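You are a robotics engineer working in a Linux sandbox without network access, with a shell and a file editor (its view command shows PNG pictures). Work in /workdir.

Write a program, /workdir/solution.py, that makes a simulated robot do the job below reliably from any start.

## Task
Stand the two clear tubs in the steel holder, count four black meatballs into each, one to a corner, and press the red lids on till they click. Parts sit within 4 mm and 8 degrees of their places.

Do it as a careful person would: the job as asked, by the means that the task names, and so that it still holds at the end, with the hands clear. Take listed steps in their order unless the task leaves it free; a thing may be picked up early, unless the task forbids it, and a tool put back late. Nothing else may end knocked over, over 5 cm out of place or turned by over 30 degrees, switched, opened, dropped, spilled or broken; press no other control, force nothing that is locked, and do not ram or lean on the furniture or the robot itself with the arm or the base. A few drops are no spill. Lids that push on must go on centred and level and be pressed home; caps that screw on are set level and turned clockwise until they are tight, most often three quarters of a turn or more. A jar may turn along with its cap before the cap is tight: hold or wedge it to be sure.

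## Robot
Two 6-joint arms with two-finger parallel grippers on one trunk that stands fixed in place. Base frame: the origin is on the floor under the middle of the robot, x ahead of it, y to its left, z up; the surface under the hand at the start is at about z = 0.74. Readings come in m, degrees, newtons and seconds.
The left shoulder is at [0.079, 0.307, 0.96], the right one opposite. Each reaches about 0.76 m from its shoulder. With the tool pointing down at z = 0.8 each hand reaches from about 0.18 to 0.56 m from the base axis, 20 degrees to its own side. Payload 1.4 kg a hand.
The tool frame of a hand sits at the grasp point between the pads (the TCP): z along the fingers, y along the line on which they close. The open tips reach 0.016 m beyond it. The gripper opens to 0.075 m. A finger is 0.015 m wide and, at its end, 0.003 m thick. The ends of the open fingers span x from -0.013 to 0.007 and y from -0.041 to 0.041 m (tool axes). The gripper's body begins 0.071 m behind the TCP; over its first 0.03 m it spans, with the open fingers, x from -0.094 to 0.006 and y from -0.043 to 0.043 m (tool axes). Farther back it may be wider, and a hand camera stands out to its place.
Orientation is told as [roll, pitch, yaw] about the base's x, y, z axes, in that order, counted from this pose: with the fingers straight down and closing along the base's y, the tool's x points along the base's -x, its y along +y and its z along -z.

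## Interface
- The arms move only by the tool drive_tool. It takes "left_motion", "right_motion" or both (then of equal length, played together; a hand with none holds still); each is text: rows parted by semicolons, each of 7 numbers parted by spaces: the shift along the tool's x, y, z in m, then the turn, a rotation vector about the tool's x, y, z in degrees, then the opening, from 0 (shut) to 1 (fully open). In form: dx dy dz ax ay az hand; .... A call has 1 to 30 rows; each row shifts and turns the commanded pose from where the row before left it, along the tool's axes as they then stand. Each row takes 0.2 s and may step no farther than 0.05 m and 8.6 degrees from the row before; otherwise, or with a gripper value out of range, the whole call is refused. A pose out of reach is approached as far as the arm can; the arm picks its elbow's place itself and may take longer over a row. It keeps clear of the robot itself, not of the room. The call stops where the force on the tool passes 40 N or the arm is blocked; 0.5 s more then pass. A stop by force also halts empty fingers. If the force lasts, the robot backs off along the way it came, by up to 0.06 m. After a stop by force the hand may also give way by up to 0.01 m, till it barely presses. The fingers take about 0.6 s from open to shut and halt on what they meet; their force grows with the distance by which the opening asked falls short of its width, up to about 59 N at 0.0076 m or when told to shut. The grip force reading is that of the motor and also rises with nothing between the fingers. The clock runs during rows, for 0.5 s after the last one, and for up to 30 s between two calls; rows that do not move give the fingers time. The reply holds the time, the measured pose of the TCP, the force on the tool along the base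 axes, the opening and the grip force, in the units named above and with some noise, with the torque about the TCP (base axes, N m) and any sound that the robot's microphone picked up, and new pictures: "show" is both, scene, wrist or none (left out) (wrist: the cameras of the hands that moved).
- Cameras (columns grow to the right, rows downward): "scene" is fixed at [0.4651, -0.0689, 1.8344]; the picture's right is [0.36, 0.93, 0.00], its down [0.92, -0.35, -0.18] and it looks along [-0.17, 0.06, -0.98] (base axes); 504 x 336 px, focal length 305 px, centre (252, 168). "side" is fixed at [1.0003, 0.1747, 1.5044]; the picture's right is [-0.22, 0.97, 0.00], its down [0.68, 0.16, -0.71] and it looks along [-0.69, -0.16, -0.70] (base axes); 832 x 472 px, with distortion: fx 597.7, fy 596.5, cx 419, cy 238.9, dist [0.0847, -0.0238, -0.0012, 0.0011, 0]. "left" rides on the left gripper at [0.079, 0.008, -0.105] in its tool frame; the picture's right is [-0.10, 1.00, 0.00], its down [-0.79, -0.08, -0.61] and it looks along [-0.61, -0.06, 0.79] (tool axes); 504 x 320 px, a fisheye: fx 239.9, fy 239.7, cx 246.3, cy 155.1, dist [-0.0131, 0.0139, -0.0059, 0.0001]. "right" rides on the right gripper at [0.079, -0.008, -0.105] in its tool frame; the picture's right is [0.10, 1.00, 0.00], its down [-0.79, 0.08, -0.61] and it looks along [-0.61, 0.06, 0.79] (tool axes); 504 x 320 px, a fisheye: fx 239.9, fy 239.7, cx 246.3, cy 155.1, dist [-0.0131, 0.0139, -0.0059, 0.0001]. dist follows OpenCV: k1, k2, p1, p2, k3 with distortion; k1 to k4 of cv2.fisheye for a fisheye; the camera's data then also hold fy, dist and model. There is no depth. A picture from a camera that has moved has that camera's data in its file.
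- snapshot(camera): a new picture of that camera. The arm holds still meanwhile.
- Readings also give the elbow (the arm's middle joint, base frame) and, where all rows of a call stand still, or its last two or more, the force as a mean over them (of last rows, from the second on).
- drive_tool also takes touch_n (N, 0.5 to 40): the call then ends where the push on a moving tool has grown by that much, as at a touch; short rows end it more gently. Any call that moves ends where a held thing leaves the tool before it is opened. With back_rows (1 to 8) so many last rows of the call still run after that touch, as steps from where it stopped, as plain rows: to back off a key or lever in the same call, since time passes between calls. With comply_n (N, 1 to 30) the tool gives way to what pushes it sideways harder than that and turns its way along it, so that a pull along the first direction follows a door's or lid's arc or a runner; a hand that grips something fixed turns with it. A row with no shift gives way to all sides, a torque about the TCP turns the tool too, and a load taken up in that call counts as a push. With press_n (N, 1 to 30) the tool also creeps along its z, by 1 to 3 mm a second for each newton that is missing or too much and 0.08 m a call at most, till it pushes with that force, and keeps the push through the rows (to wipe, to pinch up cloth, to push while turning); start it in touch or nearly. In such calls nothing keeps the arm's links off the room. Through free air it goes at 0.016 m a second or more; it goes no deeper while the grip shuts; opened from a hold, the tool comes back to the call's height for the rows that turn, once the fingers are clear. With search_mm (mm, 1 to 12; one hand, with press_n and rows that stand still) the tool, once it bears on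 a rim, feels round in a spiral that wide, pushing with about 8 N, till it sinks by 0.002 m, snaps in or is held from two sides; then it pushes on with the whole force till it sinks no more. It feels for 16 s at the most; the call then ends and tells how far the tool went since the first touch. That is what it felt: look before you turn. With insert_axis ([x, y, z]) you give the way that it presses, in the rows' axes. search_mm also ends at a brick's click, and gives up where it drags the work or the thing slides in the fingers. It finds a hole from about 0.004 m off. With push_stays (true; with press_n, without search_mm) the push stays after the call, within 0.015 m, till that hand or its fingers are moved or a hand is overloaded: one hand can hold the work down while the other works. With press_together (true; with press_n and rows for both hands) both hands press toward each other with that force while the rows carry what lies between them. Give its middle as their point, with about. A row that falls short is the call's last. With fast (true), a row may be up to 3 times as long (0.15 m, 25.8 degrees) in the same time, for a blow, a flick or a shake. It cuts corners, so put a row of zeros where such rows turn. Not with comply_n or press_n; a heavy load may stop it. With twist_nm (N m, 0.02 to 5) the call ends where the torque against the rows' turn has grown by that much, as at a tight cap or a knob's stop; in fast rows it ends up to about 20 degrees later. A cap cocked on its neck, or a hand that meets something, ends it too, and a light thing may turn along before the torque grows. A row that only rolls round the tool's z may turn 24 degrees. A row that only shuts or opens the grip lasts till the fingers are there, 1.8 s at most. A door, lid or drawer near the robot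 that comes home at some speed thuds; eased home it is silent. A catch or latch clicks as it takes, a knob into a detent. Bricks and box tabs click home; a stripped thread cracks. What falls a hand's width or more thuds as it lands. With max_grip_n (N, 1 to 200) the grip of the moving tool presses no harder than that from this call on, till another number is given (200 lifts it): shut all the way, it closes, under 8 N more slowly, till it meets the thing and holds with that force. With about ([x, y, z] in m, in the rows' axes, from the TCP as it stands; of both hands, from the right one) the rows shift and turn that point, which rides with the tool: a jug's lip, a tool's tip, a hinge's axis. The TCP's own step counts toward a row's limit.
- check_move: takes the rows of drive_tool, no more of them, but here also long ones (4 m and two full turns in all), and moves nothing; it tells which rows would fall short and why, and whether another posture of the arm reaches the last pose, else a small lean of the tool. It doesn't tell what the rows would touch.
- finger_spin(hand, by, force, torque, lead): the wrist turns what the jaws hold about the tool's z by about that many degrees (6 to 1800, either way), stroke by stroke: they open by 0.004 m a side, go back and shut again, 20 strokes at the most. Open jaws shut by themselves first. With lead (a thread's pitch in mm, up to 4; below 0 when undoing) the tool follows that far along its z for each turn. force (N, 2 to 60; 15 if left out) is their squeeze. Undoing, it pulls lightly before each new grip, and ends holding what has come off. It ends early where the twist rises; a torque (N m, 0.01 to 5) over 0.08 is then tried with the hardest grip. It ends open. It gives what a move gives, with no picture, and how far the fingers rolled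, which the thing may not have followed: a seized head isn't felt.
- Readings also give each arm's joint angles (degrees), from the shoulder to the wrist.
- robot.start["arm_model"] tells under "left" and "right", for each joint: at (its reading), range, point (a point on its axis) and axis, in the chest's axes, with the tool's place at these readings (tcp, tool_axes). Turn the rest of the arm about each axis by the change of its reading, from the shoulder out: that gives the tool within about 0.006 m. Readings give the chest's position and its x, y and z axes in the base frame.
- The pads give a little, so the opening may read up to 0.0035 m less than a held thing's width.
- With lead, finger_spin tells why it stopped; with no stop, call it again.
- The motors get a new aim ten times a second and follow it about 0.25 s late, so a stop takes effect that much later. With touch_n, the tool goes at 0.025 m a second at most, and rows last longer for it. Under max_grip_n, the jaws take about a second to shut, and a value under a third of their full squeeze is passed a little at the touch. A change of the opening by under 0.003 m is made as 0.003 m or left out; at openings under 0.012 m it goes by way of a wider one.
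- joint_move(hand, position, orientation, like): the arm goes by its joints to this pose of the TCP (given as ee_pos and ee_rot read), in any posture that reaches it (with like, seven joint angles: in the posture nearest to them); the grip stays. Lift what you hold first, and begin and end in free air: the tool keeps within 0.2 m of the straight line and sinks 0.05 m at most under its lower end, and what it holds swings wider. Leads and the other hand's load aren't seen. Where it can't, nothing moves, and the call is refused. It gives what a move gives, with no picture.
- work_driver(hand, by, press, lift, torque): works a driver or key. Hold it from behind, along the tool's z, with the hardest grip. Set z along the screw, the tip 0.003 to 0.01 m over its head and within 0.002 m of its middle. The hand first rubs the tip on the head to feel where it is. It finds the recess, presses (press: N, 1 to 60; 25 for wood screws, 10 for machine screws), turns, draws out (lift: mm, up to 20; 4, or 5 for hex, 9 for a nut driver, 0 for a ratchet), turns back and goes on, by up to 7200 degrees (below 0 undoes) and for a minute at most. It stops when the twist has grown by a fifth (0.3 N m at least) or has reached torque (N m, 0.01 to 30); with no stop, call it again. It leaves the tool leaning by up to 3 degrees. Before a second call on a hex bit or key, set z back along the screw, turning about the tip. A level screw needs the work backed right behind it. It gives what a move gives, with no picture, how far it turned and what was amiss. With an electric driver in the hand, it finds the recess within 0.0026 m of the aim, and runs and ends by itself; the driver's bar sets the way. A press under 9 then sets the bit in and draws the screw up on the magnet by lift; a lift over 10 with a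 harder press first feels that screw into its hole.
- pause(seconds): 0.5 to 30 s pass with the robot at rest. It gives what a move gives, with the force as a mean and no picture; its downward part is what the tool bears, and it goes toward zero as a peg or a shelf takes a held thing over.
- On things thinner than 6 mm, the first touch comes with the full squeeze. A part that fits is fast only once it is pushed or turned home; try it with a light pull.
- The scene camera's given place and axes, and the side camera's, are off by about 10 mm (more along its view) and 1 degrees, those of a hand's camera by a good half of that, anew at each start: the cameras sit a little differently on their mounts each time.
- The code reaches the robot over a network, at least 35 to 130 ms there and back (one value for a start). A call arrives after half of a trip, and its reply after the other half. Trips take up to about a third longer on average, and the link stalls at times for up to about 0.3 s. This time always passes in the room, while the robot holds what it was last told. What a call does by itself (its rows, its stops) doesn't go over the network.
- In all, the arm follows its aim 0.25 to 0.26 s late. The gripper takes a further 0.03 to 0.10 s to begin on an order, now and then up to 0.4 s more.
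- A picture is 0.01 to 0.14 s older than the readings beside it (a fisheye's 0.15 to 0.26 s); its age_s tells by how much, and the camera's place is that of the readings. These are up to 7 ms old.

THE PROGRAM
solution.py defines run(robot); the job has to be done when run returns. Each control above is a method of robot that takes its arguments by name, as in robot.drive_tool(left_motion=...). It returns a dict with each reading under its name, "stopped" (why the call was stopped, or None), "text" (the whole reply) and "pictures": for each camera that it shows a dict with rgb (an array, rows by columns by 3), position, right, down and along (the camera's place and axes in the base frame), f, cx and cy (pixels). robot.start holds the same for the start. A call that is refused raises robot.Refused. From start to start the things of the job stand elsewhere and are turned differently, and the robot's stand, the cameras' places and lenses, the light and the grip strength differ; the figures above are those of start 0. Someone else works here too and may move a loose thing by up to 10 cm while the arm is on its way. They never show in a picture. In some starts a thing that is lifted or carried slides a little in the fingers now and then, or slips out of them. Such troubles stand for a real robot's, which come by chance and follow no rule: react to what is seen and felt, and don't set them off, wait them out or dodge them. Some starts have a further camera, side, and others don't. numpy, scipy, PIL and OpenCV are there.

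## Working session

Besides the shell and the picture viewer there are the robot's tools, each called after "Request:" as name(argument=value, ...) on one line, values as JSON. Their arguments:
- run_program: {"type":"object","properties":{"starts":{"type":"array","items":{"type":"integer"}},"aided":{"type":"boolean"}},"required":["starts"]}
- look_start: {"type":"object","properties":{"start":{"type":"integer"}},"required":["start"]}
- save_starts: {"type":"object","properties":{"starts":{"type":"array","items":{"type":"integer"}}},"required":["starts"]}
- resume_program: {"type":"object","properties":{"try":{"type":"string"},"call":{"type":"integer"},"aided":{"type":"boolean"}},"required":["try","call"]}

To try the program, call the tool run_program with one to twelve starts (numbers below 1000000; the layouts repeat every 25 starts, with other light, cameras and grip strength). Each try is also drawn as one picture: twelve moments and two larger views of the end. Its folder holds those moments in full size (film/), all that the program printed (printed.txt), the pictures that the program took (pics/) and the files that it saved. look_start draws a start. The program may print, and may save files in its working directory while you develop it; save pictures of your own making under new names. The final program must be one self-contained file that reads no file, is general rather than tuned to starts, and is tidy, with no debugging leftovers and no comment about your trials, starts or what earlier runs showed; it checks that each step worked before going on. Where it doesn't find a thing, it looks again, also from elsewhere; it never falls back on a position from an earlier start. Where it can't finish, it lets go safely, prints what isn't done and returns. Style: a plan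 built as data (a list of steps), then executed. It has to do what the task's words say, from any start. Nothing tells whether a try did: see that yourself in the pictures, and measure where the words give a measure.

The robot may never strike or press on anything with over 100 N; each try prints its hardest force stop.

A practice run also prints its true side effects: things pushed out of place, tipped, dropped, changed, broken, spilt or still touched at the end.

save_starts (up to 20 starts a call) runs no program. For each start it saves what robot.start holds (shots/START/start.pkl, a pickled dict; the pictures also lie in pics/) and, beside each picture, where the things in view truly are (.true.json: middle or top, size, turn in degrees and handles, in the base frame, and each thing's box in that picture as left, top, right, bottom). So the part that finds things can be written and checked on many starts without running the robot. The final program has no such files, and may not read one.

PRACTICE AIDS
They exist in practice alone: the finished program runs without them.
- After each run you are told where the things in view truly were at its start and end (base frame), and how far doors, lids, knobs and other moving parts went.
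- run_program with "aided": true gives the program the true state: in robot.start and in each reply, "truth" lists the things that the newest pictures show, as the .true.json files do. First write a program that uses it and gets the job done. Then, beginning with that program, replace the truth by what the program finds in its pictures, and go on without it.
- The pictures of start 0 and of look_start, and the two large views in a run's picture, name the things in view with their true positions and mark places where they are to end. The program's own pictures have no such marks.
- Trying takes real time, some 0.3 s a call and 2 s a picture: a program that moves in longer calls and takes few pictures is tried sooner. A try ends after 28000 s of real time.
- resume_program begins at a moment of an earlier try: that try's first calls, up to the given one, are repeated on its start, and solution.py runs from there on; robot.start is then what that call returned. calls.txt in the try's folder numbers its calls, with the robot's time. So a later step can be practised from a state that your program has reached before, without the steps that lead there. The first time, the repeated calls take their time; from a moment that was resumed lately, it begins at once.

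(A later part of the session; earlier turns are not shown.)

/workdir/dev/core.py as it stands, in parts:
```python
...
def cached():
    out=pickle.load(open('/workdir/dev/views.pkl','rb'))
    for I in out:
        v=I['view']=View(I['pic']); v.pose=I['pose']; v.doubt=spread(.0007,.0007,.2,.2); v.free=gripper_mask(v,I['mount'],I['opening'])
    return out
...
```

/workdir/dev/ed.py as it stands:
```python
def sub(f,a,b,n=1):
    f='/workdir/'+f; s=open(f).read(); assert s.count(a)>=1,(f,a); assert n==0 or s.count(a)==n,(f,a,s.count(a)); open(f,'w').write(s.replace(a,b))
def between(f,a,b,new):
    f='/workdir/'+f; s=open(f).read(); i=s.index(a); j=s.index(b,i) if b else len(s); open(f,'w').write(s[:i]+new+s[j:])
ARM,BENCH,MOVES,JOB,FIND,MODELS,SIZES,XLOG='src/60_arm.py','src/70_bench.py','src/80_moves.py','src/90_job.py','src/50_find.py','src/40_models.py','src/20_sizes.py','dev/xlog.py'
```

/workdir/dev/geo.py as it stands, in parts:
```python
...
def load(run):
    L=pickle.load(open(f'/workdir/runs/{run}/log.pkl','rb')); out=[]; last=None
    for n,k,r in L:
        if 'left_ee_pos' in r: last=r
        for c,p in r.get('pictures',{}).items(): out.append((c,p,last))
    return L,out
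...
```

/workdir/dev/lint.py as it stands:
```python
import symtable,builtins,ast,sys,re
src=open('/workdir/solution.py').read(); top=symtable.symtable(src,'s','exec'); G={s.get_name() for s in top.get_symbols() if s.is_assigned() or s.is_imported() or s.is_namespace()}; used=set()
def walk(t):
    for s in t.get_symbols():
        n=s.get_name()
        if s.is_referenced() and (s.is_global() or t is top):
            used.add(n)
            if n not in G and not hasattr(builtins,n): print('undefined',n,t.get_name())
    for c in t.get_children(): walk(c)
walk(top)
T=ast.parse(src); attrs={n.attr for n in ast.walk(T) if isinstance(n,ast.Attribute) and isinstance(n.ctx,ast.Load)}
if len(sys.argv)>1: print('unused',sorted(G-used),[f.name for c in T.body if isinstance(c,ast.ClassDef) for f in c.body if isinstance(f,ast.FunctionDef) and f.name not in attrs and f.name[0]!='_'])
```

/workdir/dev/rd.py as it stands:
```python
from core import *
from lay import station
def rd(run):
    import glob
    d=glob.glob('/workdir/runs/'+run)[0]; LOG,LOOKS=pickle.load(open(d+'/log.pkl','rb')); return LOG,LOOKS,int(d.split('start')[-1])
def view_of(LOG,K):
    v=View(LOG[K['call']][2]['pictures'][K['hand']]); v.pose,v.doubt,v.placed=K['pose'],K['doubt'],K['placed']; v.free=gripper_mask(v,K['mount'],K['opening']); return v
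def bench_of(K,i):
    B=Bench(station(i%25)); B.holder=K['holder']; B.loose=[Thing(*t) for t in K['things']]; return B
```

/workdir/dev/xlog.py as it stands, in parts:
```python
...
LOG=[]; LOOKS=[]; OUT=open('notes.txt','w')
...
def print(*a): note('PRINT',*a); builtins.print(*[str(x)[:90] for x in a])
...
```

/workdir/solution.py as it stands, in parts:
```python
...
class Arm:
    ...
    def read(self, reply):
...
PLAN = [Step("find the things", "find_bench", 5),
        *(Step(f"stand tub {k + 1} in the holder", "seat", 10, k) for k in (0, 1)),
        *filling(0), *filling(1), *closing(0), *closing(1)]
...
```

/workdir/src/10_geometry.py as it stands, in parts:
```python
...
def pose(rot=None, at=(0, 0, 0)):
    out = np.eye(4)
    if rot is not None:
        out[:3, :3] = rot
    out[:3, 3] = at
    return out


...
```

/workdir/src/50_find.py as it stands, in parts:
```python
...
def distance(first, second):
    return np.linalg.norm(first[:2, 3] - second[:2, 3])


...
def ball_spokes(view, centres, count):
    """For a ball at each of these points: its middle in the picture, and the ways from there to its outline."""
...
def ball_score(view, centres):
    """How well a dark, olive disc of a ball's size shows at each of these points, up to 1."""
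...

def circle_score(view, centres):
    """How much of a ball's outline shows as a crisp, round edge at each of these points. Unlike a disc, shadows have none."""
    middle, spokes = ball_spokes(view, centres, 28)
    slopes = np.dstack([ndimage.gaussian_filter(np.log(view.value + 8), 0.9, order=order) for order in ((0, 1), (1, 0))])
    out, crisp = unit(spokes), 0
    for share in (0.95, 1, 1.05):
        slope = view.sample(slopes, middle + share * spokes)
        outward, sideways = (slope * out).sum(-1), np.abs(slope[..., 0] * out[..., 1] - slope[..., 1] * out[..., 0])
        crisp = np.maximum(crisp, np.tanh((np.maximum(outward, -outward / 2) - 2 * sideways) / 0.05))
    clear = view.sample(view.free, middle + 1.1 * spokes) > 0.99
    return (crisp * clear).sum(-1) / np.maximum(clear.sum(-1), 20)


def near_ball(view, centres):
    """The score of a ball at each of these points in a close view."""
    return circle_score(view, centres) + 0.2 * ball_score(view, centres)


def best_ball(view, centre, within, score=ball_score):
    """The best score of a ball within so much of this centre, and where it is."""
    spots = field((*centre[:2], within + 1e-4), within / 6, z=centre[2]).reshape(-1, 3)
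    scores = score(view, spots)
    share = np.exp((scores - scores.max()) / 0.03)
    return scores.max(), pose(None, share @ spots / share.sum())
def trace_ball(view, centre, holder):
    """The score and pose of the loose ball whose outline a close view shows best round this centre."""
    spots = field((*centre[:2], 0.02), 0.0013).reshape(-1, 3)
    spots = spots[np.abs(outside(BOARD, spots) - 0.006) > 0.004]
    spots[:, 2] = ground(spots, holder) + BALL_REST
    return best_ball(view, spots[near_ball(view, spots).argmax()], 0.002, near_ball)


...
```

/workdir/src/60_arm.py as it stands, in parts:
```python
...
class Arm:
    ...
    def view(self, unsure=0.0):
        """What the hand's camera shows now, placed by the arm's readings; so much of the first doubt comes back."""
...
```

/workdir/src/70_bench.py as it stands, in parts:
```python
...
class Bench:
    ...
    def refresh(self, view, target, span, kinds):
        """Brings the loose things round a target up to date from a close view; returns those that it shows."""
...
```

```bash
cd /workdir; cat > /tmp/e.py <<'E'
import sys; sys.path.insert(0,'/workdir/dev')
from ed import *
sub(FIND,'''def circle_score(view, centres):
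    """How much of a ball's outline shows as a crisp, round edge at each of these points. Unlike a disc, shadows have none."""
    middle, spokes = ball_spokes(view, centres, 28)
    slopes = np.dstack([ndimage.gaussian_filter(np.log(view.value + 8), 0.9, order=order) for order in ((0, 1), (1, 0))])
''','''def circle_score(view, centres, shaded=False):
    """How much of a ball's outline shows as a round edge at each of these points. In shade only fine detail counts."""
    middle, spokes = ball_spokes(view, centres, 28)
    light = np.log(view.value + 8)
    if shaded:
        light = 2.5 * (light - cv2.GaussianBlur(light, (0, 0), 3))
    slopes = np.dstack([ndimage.gaussian_filter(light, 0.9, order=order) for order in ((0, 1), (1, 0))])
''')
sub(FIND,'''    return circle_score(view, centres) + 0.2 * ball_score(view, centres)

''','''    return circle_score(view, centres) + 0.2 * ball_score(view, centres)


def shaded_ball(view, centres):
    """The same for a ball that may lie in the shadow of the hand."""
    return circle_score(view, centres, shaded=True) + 0.2 * ball_score(view, centres)

''')
sub(FIND,"spots[near_ball(view, spots).argmax()], 0.002, near_ball)","spots[shaded_ball(view, spots).argmax()], 0.002, shaded_ball)")
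E
python /tmp/e.py; cd dev; cat > t_sh8.py <<'E'
import sys,glob,re
from rd import *
import core
np.set_printoptions(precision=1,suppress=True,linewidth=220)
new=core.shaded_ball; res={0:[],1:[]}
D=pickle.load(open('/tmp/shadow.pkl','rb')); last=None
for run,c,*_ in D[int(sys.argv[1])::2]:
    if run!=last: LOG,LOOKS,i=rd(run); last=run
    n=[k for k,K in enumerate(LOOKS) if K['call']==c][0]; K=LOOKS[n]; v=view_of(LOG,K); line=[]
    T=[x[1] for x in K['truth'] if 'ball' in x[0]]
    for m in (0,1):
        core.shaded_ball=new if m else core.near_ball
        B=bench_of(K,i); B.loose=[t for t in B.loose if t.kind!='ball' or abs(t.pose[0,3])>.09 or abs(t.pose[1,3])>.05]
        balls=[t for t in B.loose if t.kind=='ball']
        if not balls: break
        t=min(balls,key=lambda t:distance(t.pose,K['tool']))
        true=min(T,key=lambda c:np.linalg.norm(c-t.pose[:3,3]))
        sh=B.refresh(v,t,0.12,{'ball'}); ph=[s for s in sh if s is not t and min(np.linalg.norm(x[:2]-s.pose[:2,3]) for x in T)>.015 and s in B.loose and (abs(s.pose[0,3])>.09 or abs(s.pose[1,3])>.05)]
        res[m].append((t in sh,np.linalg.norm(t.pose[:3,3]-true)*1e3,len(ph))); line+=[t in sh,'%.2f'%(t.score-1),(t.pose[:3,3]-true)*1e3,len(ph)]
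    if line and any(not r[-1][0] or r[-1][1]>5 or r[-1][2] for r in res.values()): print(run,c,*line,flush=True)
for m in res: r=np.array(res[m]); print(m,len(r),r[:,0].sum(),np.percentile(r[r[:,0]>0,1],[50,90,97]),r[:,2].sum())
E
(OMP_NUM_THREADS=1 timeout 560 python t_sh8.py 0 > /tmp/a0.txt 2>&1 & OMP_NUM_THREADS=1 timeout 560 python t_sh8.py 1 > /tmp/a1.txt 2>&1; wait); cat /tmp/a0.txt /tmp/a1.txt
```

```text
025_start615 209 True 0.82 [  2.6 -10.6  10. ] 0 True 0.84 [  2.3 -10.1  10. ] 0
025_start615 285 True 1.19 [5.5 0.3 1. ] 0 True 1.19 [4.9 0.4 1. ] 0
027_start803 198 True 0.76 [ 6.  -1.5  2. ] 0 True 0.80 [ 1.2 -2.   2. ] 0
028_start822 65 False 0.22 [-1.7  1.1 -0. ] 0 True 0.61 [-2.2  0.1 -0. ] 0
028_start822 80 True 0.58 [  4.8 -12.3  -0. ] 0 True 0.75 [-2.6  1.3 -0. ] 0
028_start822 98 False 0.21 [-2.2  1.2 -0. ] 0 True 0.61 [-2.1  0.8 -0. ] 0
028_start822 112 False 0.16 [-1.4  1.4 -0. ] 0 True 0.67 [-0.7  1.1 -0. ] 0
028_start822 125 False 0.18 [-1.5  1.1 -0. ] 0 True 0.62 [-2.8 -0.3 -0. ] 0
028_start824 157 True 0.60 [11.5  3.9  2. ] 0 True 0.69 [2.4 1.9 2. ] 0
0 64 60.0 [ 1.6  3.7 12.5] 0.0
1 64 64.0 [1.7 3.4 3.9] 0.0
025_start615 111 True 0.57 [ -6.7 -10.2  -0. ] 0 True 0.54 [ -0.2 -12.3  -0. ] 0
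026_start700 171 False 0.61 [-1.5  1.2  1. ] 0 False 0.61 [-1.5  1.2  1. ] 0
027_start804 115 False 0.32 [-2.4  0.1 -0. ] 0 True 0.72 [-2.1 -0.5 -0. ] 0
027_start810 247 False 0.12 [-0.2 -0.5  1. ] 0 False 0.12 [-0.2 -0.5  1. ] 0
027_start810 267 False 0.25 [-2.8  0.2  1. ] 0 False 0.25 [-2.8  0.2  1. ] 0
028_start824 158 True 0.69 [11.2  4.1  2. ] 0 True 0.80 [3.  2.9 2. ] 0
0 64 60.0 [1.8 3.2 5.9] 0.0
1 64 61.0 [1.8 3.2 4.1] 0.0
```

```bash
cd /workdir; python dev/lint.py 1; dev/mk; wc solution.py; OMP_NUM_THREADS=1 timeout 400 python dev/smoke.py '008*' 70 2>&1 | tail -8; dev/mk; head -40 solution.py; grep -n "open(\|pickle\|truth" solution.py
```

```text
unused [] ['fill', 'spread', 'recheck', 'close', 'find_bench']
  2274  14577 118308 solution.py
stand tub 1 in the holder: the tub caught on the holder
stand tub 2 in the holder: the tub caught on the holder
cut
import itertools
from collections import namedtuple

import cv2
import numpy as np
from scipy import ndimage
from scipy.spatial.transform import Rotation

DEG = np.pi / 180
UP = np.array([0.0, 0.0, 1.0])
TOOL_DOWN = np.diag([-1.0, 1.0, -1.0])


# ---------------------------------------------------------------- rigid motions

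def pose(rot=None, at=(0, 0, 0)):
    out = np.eye(4)
    if rot is not None:
        out[:3, :3] = rot
    out[:3, 3] = at
    return out


def turn(vector):
    return cv2.Rodrigues(np.asarray(vector, float))[0]


def turn_of(rot):
    return Rotation.from_matrix(rot).as_rotvec()


def flat(x, y, z, yaw=0.0):
    return pose(turn([0, 0, yaw]), (x, y, z))


def inverse(t):
    return pose(t[:3, :3].T, -t[:3, :3].T @ t[:3, 3])


def apply(t, points):
```

```bash
cd /workdir; cat dev/mk; head -12 src/10_geometry.py; cat src/60_arm.py
```

```text
#!/bin/sh
cd /workdir; cat src/[0-9]*.py "$@" > solution.py; python dev/lint.py; python -c "import solution"
import itertools
from collections import namedtuple

import cv2
import numpy as np
from scipy import ndimage
from scipy.spatial.transform import Rotation

DEG = np.pi / 180
UP = np.array([0.0, 0.0, 1.0])
TOOL_DOWN = np.diag([-1.0, 1.0, -1.0])

# ---------------------------------------------------------------- the arms

JOINTS = [0, 1, 3, 4, 5, 6]                     # the third of the seven readings is a dummy
ROW_SHIFT, ROW_TURN, MOST_ROWS = 0.048, 8.3 * DEG, 30
FELL_SHORT = "fell short"
PLAY = 0.2 * DEG                                # half the slack between a motor and its link
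# A joint trails its command by its droop and its friction, and creeps no finer than in steps of its slip.
DROOP = np.radians([0, -0.32, -0.2, -0.05, 0, 0])
FRICTION = np.radians([0.33, 1.53, 1.03, 1.12, 0.88, 0.85])
FRICTION_BY_LOAD = np.radians([0, 0.11, 0.15, 0, 0, 0])
SLIP = np.radians([0.22, 0.5, 0.45, 0.35, 0.25, 0.35])
STIFFNESS = np.array([80.0, 80, 80, 10, 10, 10])    # N m a radian
FIRST_DOUBT = np.diag(np.square(np.r_[np.array([1.2, 2, 2, 2.5, 1.5, 3.5]) * DEG, np.full(6, 0.07 * DEG),
                                      np.array([0, 0.12, 0.25, 0.8, 1.5, 0]) * DEG, 0.018, 0.018, 0.004, 1.5 * DEG]))


class Chain:
    """The nominal kinematics of an arm, in the base frame, for many sets of joint angles at once."""

    def __init__(self, model, chest):
        self.zero = np.radians(model["at"])[JOINTS]
        self.low, self.high = np.radians(model["range"])[JOINTS].T
        self.points = apply(chest, model["point"])[JOINTS]
        self.axes = unit(np.array(model["axis"])[JOINTS] @ chest[:3, :3].T)
        self.tool = chest @ pose(proper(model["tool_axes"]), model["tcp"])
        upper, fore = unit(np.diff(self.points[1:4], axis=0))
        self.low[2] = max(self.low[2], self.zero[2] - np.arccos(upper @ fore) + 8 * DEG)    # never quite stretched

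    def forward(self, angles):
        """Tool poses, Jacobians (shift of the TCP, turn) and points on the joint axes."""
        change = np.atleast_2d(angles) - self.zero
        link = np.tile(np.eye(4), (len(change), 1, 1))
        axes, points = np.zeros((2, len(change), 6, 3))
        for j, (axis, point) in enumerate(zip(self.axes, self.points)):
            axes[:, j], points[:, j] = link[:, :3, :3] @ axis, link[:, :3, :3] @ point + link[:, :3, 3]
            skew, angle = np.cross(np.eye(3), axis), change[:, j, None, None]
            step = np.tile(np.eye(4), (len(change), 1, 1))
            step[:, :3, :3] += np.sin(angle) * skew + (1 - np.cos(angle)) * (skew @ skew)
            step[:, :3, 3] = point - step[:, :3, :3] @ point
            link = link @ step
        tools = link @ self.tool
        slopes = np.concatenate([np.cross(axes, tools[:, None, :3, 3] - points), axes], 2).transpose(0, 2, 1)
        return tools, slopes, points

    def seed(self, goals):
        """Joint angles near those that reach the goals with the elbow up."""
        wrist = goals[:, :3, 3] - 0.045 * goals[:, :3, 0] - 0.17 * goals[:, :3, 2] - self.points[0]
        bearing = np.arctan2(wrist[:, 1], wrist[:, 0])
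        angles = np.tile(np.radians([0.0, 40, 75, 55, 90, 0]), (len(goals), 1))
        angles[:, 0] = bearing * self.axes[0, 2]
        tools, slopes, _ = self.forward(angles)
        lacking = np.cross(tools[:, :3, 1], goals[:, :3, 1])
        angles[:, 5] = np.arctan2((lacking * slopes[:, 3:, 5]).sum(1), (tools[:, :3, 1] * goals[:, :3, 1]).sum(1))
        return angles

    def solve(self, goals, angles=None):
        """Joint angles for the goals, and whether each is met."""
        angles = self.seed(goals) if angles is None else np.tile(angles, (len(goals), 1))
        for _ in range(25):
            tools, slopes, _ = self.forward(angles)
            error = np.c_[goals[:, :3, 3] - tools[:, :3, 3],
                          Rotation.from_matrix(goals[:, :3, :3] @ tools[:, :3, :3].transpose(0, 2, 1)).as_rotvec()]
            if np.abs(error).max() < 2e-6:
                break
            back = slopes.transpose(0, 2, 1)
            step = np.linalg.solve(back @ slopes + 2e-5 * np.eye(6), back @ error[..., None])[..., 0]
            angles = angles + step / np.maximum(1, np.abs(step).max(1, keepdims=True) / 0.35)
            angles[:, 2] = np.maximum(angles[:, 2], self.low[2])
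        return angles, np.abs(error).max(1) < 1e-3

    def weight_torques(self, angles):
        """Roughly what the arm's own weight loads each joint with, in N m."""
        tools, slopes, points = self.forward(angles)
        masses = ((1, points[:, 1:3].mean(1), 14.0), (2, points[:, 2:4].mean(1), 10.0), (3, points[:, 4], 5.0),
                  (5, (tools @ [-0.04, 0, -0.11, 1])[:, :3], 9.0))
        torques = np.zeros((len(tools), 6))
        for last, centre, weight in masses:
            moment = np.cross(centre[:, None] - points, -weight * UP)
            torques[:, :last + 1] += (moment * slopes[:, 3:].transpose(0, 2, 1)).sum(-1)[:, :last + 1]
        return torques - [0, 9.0, 4.8, 0.4, 0, 0]


class Arm:
    """One arm. It learns from its camera where it truly is, and leads its joints against their friction.

    Poses are those of the real fingers, in the station frame. The learnt errors are, for each joint, an offset,
    a share of slack and a give under weight, and last a shift and turn of the station itself.
    """

    def __init__(self, robot, hand):
        self.robot, self.hand = robot, hand
        start = robot.start
        self.chain = Chain(start["arm_model"][hand], pose(proper(start["chest axes"]), start["chest position"]))
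        self.station, self.local = np.eye(4), np.eye(4)
        self.errors = np.r_[np.zeros(6), -PLAY * np.array([1, 0.2, 0, 1, 1, 1]), np.zeros(10)]
        self.error_doubt = FIRST_DOUBT
        self.slack, self.droop, self.more_friction = np.zeros(6), DROOP, np.zeros(6)
        self.stubborn = np.zeros(6)             # the further lead for joints that did not stir when last asked to
        self.shunned = []                       # postures in which the present step has gone wrong
        self.clicked, self.stopped, self.synced = False, None, False
        self.read(start)
        self.command = self.angles
        self.grip = min(self.opening / FULL_OPENING, 1.0)
        self.mount = inverse(self.told) @ View(start["pictures"][hand]).told
        self.held, self.hold, self.ready = None, None, False

    def read(self, reply):
        self.reply = reply
        rot = Rotation.from_euler("xyz", reply[self.hand + "_ee_rot"], degrees=True).as_matrix() @ TOOL_DOWN
        self.told = pose(rot, reply[self.hand + "_ee_pos"])
        coarse = np.radians(reply[self.hand + "_joint angles"])[JOINTS]
        tools, slopes, _ = self.chain.forward(coarse)
        slope = slopes[0, :3]
        gain = slope.T @ np.linalg.inv(slope @ slope.T + 0.01 * np.eye(3))
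        self.angles = coarse + gain @ (self.told[:3, 3] - tools[0, :3, 3])
        self.opening = reply[self.hand + "_gripper_width"]
        self.force = self.station[:3, :3].T @ reply[self.hand + "_wrist_force"]
        self.clicked |= any(sound in str(reply.get("heard")) for sound in ("click", "snap"))

    # ---- where the hand truly is

    def frame(self):
        """The base frame as seen from the station."""
        return self.local @ flat(*self.errors[18:]) @ inverse(self.station)

    def bend(self, angles, slack):
        """How far the links stand from their motors' readings."""
        return self.errors[:6] + self.errors[6:12] * slack + self.errors[12:18] * self.chain.weight_torques(angles)[0]

    def links(self):
        return self.angles + self.bend(self.angles, self.slack)

    def tools(self, links):
        return self.frame() @ self.chain.forward(links)[0]

    @property
    def pose(self):
        return self.tools(self.links())[0]

    def shoulder(self):
        return apply(self.frame(), self.chain.points[1])

    def slopes(self):
        """How each joint shifts and turns the TCP, along the station's axes."""
        return np.kron(np.eye(2), self.frame()[:3, :3]) @ self.chain.forward(self.links())[1][0]

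    def reach(self, goals, near=None):
        """Link angles for the goals, and how far each stays inside the joints' ranges (below 0: out of reach)."""
        links, met = self.chain.solve(inverse(self.frame()) @ np.array(goals).reshape(-1, 4, 4), near)
        motors = links - self.errors[:6]
        room = np.minimum(motors - self.chain.low, self.chain.high - motors).min(1)
        return links, np.where(met, room, -1.0)

    def spheres(self, links, opening, load=()):
        """Centres and radii of spheres that enclose the hand, its load and the forearm, in each of these postures."""
        tools, _, points = self.chain.forward(links)
        hand = np.array([*hand_spheres(opening, self.mount[:3, 3]), *load])
        forearm = np.linspace(points[:, 2], points[:, 3], 6, axis=1)
        centres = np.concatenate([hand[:, :3] @ tools[:, :3, :3].transpose(0, 2, 1) + tools[:, None, :3, 3],
                                  forearm, points[:, 4:5]], 1)
        return apply(self.frame(), centres), np.r_[hand[:, 3], np.full(7, 0.05)]

    def view(self, unsure=0.0):
        """What the hand's camera shows now, placed by the arm's readings; so much of the first doubt comes back."""
        self.error_doubt = self.error_doubt + unsure * FIRST_DOUBT
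        if self.hand not in self.reply.get("pictures", ()):
            self.send([], 1, show="wrist")
        view = View(self.reply["pictures"][self.hand])
        view.free = gripper_mask(view, self.mount, self.opening)
        self.local = np.eye(4)
        joints = carry_over(pose(None, self.pose[:3, 3]))
        stray = joints @ spread(0.0011, 0.0009, 0.28, 0.22) @ joints.T
        joints = joints @ self.slopes()
        self.error_slopes = np.c_[joints, joints * self.slack, joints * self.chain.weight_torques(self.angles),
                                  np.eye(6)[:, [0, 1, 2, 5]]]
        view.pose = self.pose @ self.mount
        view.doubt = self.error_slopes @ self.error_doubt @ self.error_slopes.T + stray
        return view

    def learn_place(self, view, fit):
        """Corrects the newest view, and what is known of the arm, by a fit of the station's edges."""
        info, wrong = fit.info / 2, six_of(inverse(view.pose @ fit.pose))
        gain = self.error_doubt @ self.error_slopes.T @ np.linalg.solve(np.eye(6) + info @ view.doubt, info)
        self.errors = self.errors + gain @ wrong
        self.error_doubt = self.error_doubt - gain @ self.error_slopes @ self.error_doubt
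        view.pose, view.doubt = inverse(fit.pose), 2 * fit.doubt
        self.local = view.pose @ inverse(self.pose @ self.mount)

    def find_mount(self):
        """Finds how the camera really sits on the hand from the outline of the fingers at two openings."""
        seen, to_tool = inverse(self.mount), carry_over(self.mount)
        doubt = to_tool @ spread(0.004, 0.0075, 0.4, 0.4) @ to_tool.T
        info, pull, found = np.linalg.inv(doubt), np.zeros(6), 0
        for opening in (0.03, FULL_OPENING):
            self.set_fingers(opening, show="wrist")
            view = self.view()
            fit = fit_edges(view, lambda eye: gripper_edges(self.hand, self.opening), seen, doubt, mask=view.lens)
            if fit.support > 0.6:
                info, pull, found = info + fit.info, pull + fit.pull, found + 1
        if found == 2:
            self.mount = inverse(seen @ nudge(np.linalg.solve(info, pull)))
        return found == 2

    # ---- moving

    def friction(self, angles):
        return FRICTION + self.more_friction + FRICTION_BY_LOAD * self.chain.weight_torques(angles)[0]

    def sync(self):
        """The robot never tells its commanded pose: makes it a known one, that in which the arm stands without strain."""
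        self.command = np.clip(self.angles + self.droop, self.chain.low, self.chain.high)
        tool = self.chain.forward(self.command)[0][0]
        angles = Rotation.from_matrix(tool[:3, :3] @ TOOL_DOWN.T).as_euler("xyz", degrees=True)
        try:
            self.read(self.robot.joint_move(hand=self.hand, position=tool[:3, 3].tolist(), orientation=angles.tolist(),
                                            like=np.insert(self.command / DEG, 2, 0).tolist()))
            self.synced = True
        except self.robot.Refused:
            self.synced = False

    def send(self, commands, still=0, **options):
        """Drives through the commanded joint angles, then stands for some rows; tells why it stopped, if it did."""
        commands = np.clip(np.reshape(commands, (-1, 6)), self.chain.low - 2 * DEG, self.chain.high)
        rows, tools = [], self.chain.forward([self.command, *commands])[0]
        for before, after in zip(tools, tools[1:]):
            step = six_of(inverse(before) @ after)
            parts = int(max(np.linalg.norm(step[:3]) / ROW_SHIFT, np.linalg.norm(step[3:]) / ROW_TURN)) + 1
            for k in range(parts):
                rows.append(np.r_[turn(-step[3:] * k / parts) @ step[:3], step[3:] / DEG] / parts)
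        rows += [np.zeros(6)] * still
        for first in range(0, len(rows), MOST_ROWS):
            text = "; ".join(" ".join(f"{v:.6f}" for v in (*row, self.grip)) for row in rows[first:first + MOST_ROWS])
            now = {key: value for key, value in options.items() if key != "show" or first + MOST_ROWS >= len(rows)}
            self.read(self.robot.drive_tool(**{self.hand + "_motion": text}, **now))
            self.stopped = self.reply["stopped"] or (FELL_SHORT if "out of reach" in self.reply["text"] else None)
            if self.stopped:
                break
        if len(commands):
            self.command = commands[-1]
        if self.stopped or "press_n" in options or len(commands) and not self.synced:
            self.sync()
        return self.stopped

    def follow(self, path, free=True, show=False):
        """Takes the links through the given angles, one set a row.

        A move through free air ends with the strain taken off the joints, which would else creep on.
        """
        start, friction = self.angles, self.friction(self.angles)
        heading = np.clip((self.command - start - self.droop) / friction, -0.75, 0.75)
        last, slack, commands, run = self.links(), self.slack, [], np.zeros(6)
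        for links in path:
            moving = np.abs(links - last) > 0.03 * DEG
            way = np.where(moving, np.sign(links - last), heading)
            run = np.where(way * heading > 0, run, 0) + np.abs(links - last) * moving
            slack, last = np.where(moving, way, slack), np.where(moving, links, last)
            if not commands and np.abs(way - heading).max() > 0.5:
                commands.append(start + self.droop + 0.85 * friction * way)
            heading, rest = way, last - self.bend(last, slack) + self.droop
            commands.append(rest + self.friction(last) * way)
        extra = self.stubborn * (self.stubborn * heading > 0) * (run > 0)
        aim = commands.pop() + extra
        stopped = self.send(commands + [aim] * 3 + [aim, rest] * free, **({"show": "wrist"} if show else {}))
        gone = self.angles - start
        self.slack = np.where(run > 1.0 * DEG, slack, np.clip(self.slack + gone / PLAY, -1, 1))
        stuck = free * (np.abs(gone) < 0.1 * DEG) * (run < 1.5 * DEG)
        self.stubborn = np.where(run > 0, stuck * np.clip(extra + 0.6 * SLIP * heading, -3 * SLIP, 3 * SLIP), self.stubborn)
        if free and not stopped and np.linalg.norm(self.force) < 9:
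            self.learn_lag(aim, heading, run > 0, np.abs(gone) > SLIP)
        return stopped

    def learn_lag(self, aim, heading, driven, moved):
        """A joint that has just moved trails its aim by its droop and friction; learns both from what is left over."""
        extra = aim - self.angles - self.droop - self.friction(self.angles) * heading
        extra = np.clip(extra, -2 * SLIP, 2 * SLIP) * (driven & (moved | (extra * heading > 1.5 * SLIP)))
        self.droop = np.clip(self.droop + 0.15 * extra, DROOP - 0.6 * DEG, DROOP + 0.6 * DEG)
        self.more_friction = np.clip(self.more_friction + 0.08 * extra * heading, -0.25 * FRICTION, 0.25 * FRICTION)

    def lifted(self, links, height):
        """A posture with the hand this much higher: straight up where the arm reaches, else swung up from the shoulder."""
        higher, room = self.reach(pose(None, height * UP) @ self.tools(links), links)
        if room[0] > 6 * DEG:
            return higher[0]
        return links + np.eye(6)[1] * height / self.chain.forward(links)[1][0, 2, 1]

    def line(self, start, goal, speed):
        """Link angles, one set a row, that take the hand straight from the posture start toward the goal, as far as it reaches."""
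        origin = self.tools(start)[0]
        shift, rotation = goal[:3, 3] - origin[:3, 3], turn_of(goal[:3, :3] @ origin[:3, :3].T)
        shares = eased(max(np.linalg.norm(shift) / speed, np.linalg.norm(rotation) / (25 * DEG)))
        links, room = self.reach([pose(turn(s * rotation) @ origin[:3, :3], origin[:3, 3] + s * shift) for s in shares], start)
        count = np.cumprod(room > -1.5 * DEG).sum()
        return links[:count] if count else start[None]

    def arc(self, start, end):
        """Link angles, one set a row, that take all joints evenly from one posture to another."""
        tools = self.tools(np.linspace(start, end, 9))
        steps = np.array([six_of(inverse(a) @ b) for a, b in zip(tools, tools[1:])])
        shift, rotation = np.linalg.norm(steps.reshape(-1, 2, 3), axis=2).sum(0)
        return start + np.outer(eased(max(shift / 0.14, rotation / (36 * DEG))), end - start)

    def glide(self, goal, speed=0.08, **options):
        return self.follow(self.line(self.links(), goal, speed), **options)

    def miss(self, goal):
        """The shift and turn that would bring the hand to the goal, along the station's axes."""
        now = self.pose
        return np.r_[goal[:3, 3] - now[:3, 3], turn_of(goal[:3, :3] @ now[:3, :3].T)]

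    def trim(self, goal, within, tries=7):
        """Brings the hand within the six tolerances of the goal, stirring as few joints as will do; tells whether it is."""
        nearest, reachable = np.inf, self.reach(goal, self.links())[1][0] > -1 * DEG
        for left in range(tries * reachable, -1, -1):
            miss, slopes = self.miss(goal) / within, self.slopes() / within[:, None]
            nearest = min(nearest, np.abs(miss).max())
            if nearest < 1 or np.abs(miss).max() > 2 * nearest + 2 or not left:
                break
            choices = []
            for chosen in np.array(list(itertools.product((0, 1), repeat=6)))[1:]:
                part = slopes * chosen
                step = np.linalg.solve(part.T @ part + np.eye(6) * (0.3 / DEG) ** 2, part.T @ miss)
                least = SLIP - np.abs(self.errors[6:12] * (np.sign(step) - self.slack))
                step = np.sign(step) * np.maximum(np.abs(step), np.maximum(least, 0.05 * DEG)) * chosen
                choices.append((np.sum((miss - slopes @ step) ** 2) + np.sum((0.42 * SLIP * part) ** 2), step))
            step = min(choices, key=lambda choice: choice[0])[1]
            rows = 1 + int(np.abs(step).max() / (1.2 * DEG))
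            if self.follow(np.linspace(self.links(), self.links() + step, rows + 1)[1:]):
                return False
        return np.abs(miss).max() < 1

    def push(self, goal, force, rows=4):
        """Aims the soft joints so far past the goal that the hand, once held up there, pushes with this force."""
        links = self.reach(goal, self.links())[0][0]
        torques = self.slopes()[:3].T @ force
        aim = links - self.bend(links, self.slack) + self.droop + torques / STIFFNESS + self.friction(links) * np.tanh(torques / STIFFNESS / FRICTION)
        return self.send(np.linspace(self.command, aim, rows + 1)[1:], 2)

    def press(self, force):
        """Lets the robot itself bear straight down with this force for a while."""
        return self.send([], 15, press_n=force, insert_axis=(-self.told[2, :3]).tolist())

    def relax(self):
        """Takes all strain off the joints, so that the hand neither pushes nor springs when it lets go."""
        return self.send(np.linspace(self.command, self.angles + self.droop, 3)[1:])

    def set_fingers(self, opening, force=200, **options):
        self.grip = float(np.clip(opening / FULL_OPENING, 0, 1))
        self.send([], 2, max_grip_n=force, **options)


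def eased(seconds):
    """The share of a move that is done after each row, gentle at its start and at its end."""
    rows = int(seconds / 0.2 + 1.8)
    speeds = np.minimum(1, np.minimum((np.arange(rows) + 1) / 1.5, (rows - np.arange(rows)) / 2.5))
    return np.cumsum(speeds) / speeds.sum()
```

```bash
cd /workdir; python - <<'E'
p='src/10_geometry.py'; s=open(p).read()
doc='''"""Stands two tubs in the holder, counts four meatballs into each, one to a corner, and presses the lids on.

The job is the list PLAN at the end. The fixed cameras find the things; the hands' cameras place the soft arms
against the holder, board and tray, and check each step before the next one is taken up.
"""

'''
open(p,'w').write(doc+s)
E
dev/mk; head -9 solution.py; cp solution.py /tmp/final_v1.py; md5sum solution.py
```

```text
"""Stands two tubs in the holder, counts four meatballs into each, one to a corner, and presses the lids on.

The job is the list PLAN at the end. The fixed cameras find the things; the hands' cameras place the soft arms
against the holder, board and tray, and check each step before the next one is taken up.
"""

import itertools
from collections import namedtuple

997bfff89028bc0b77c07fc1f5304ec0  solution.py
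```

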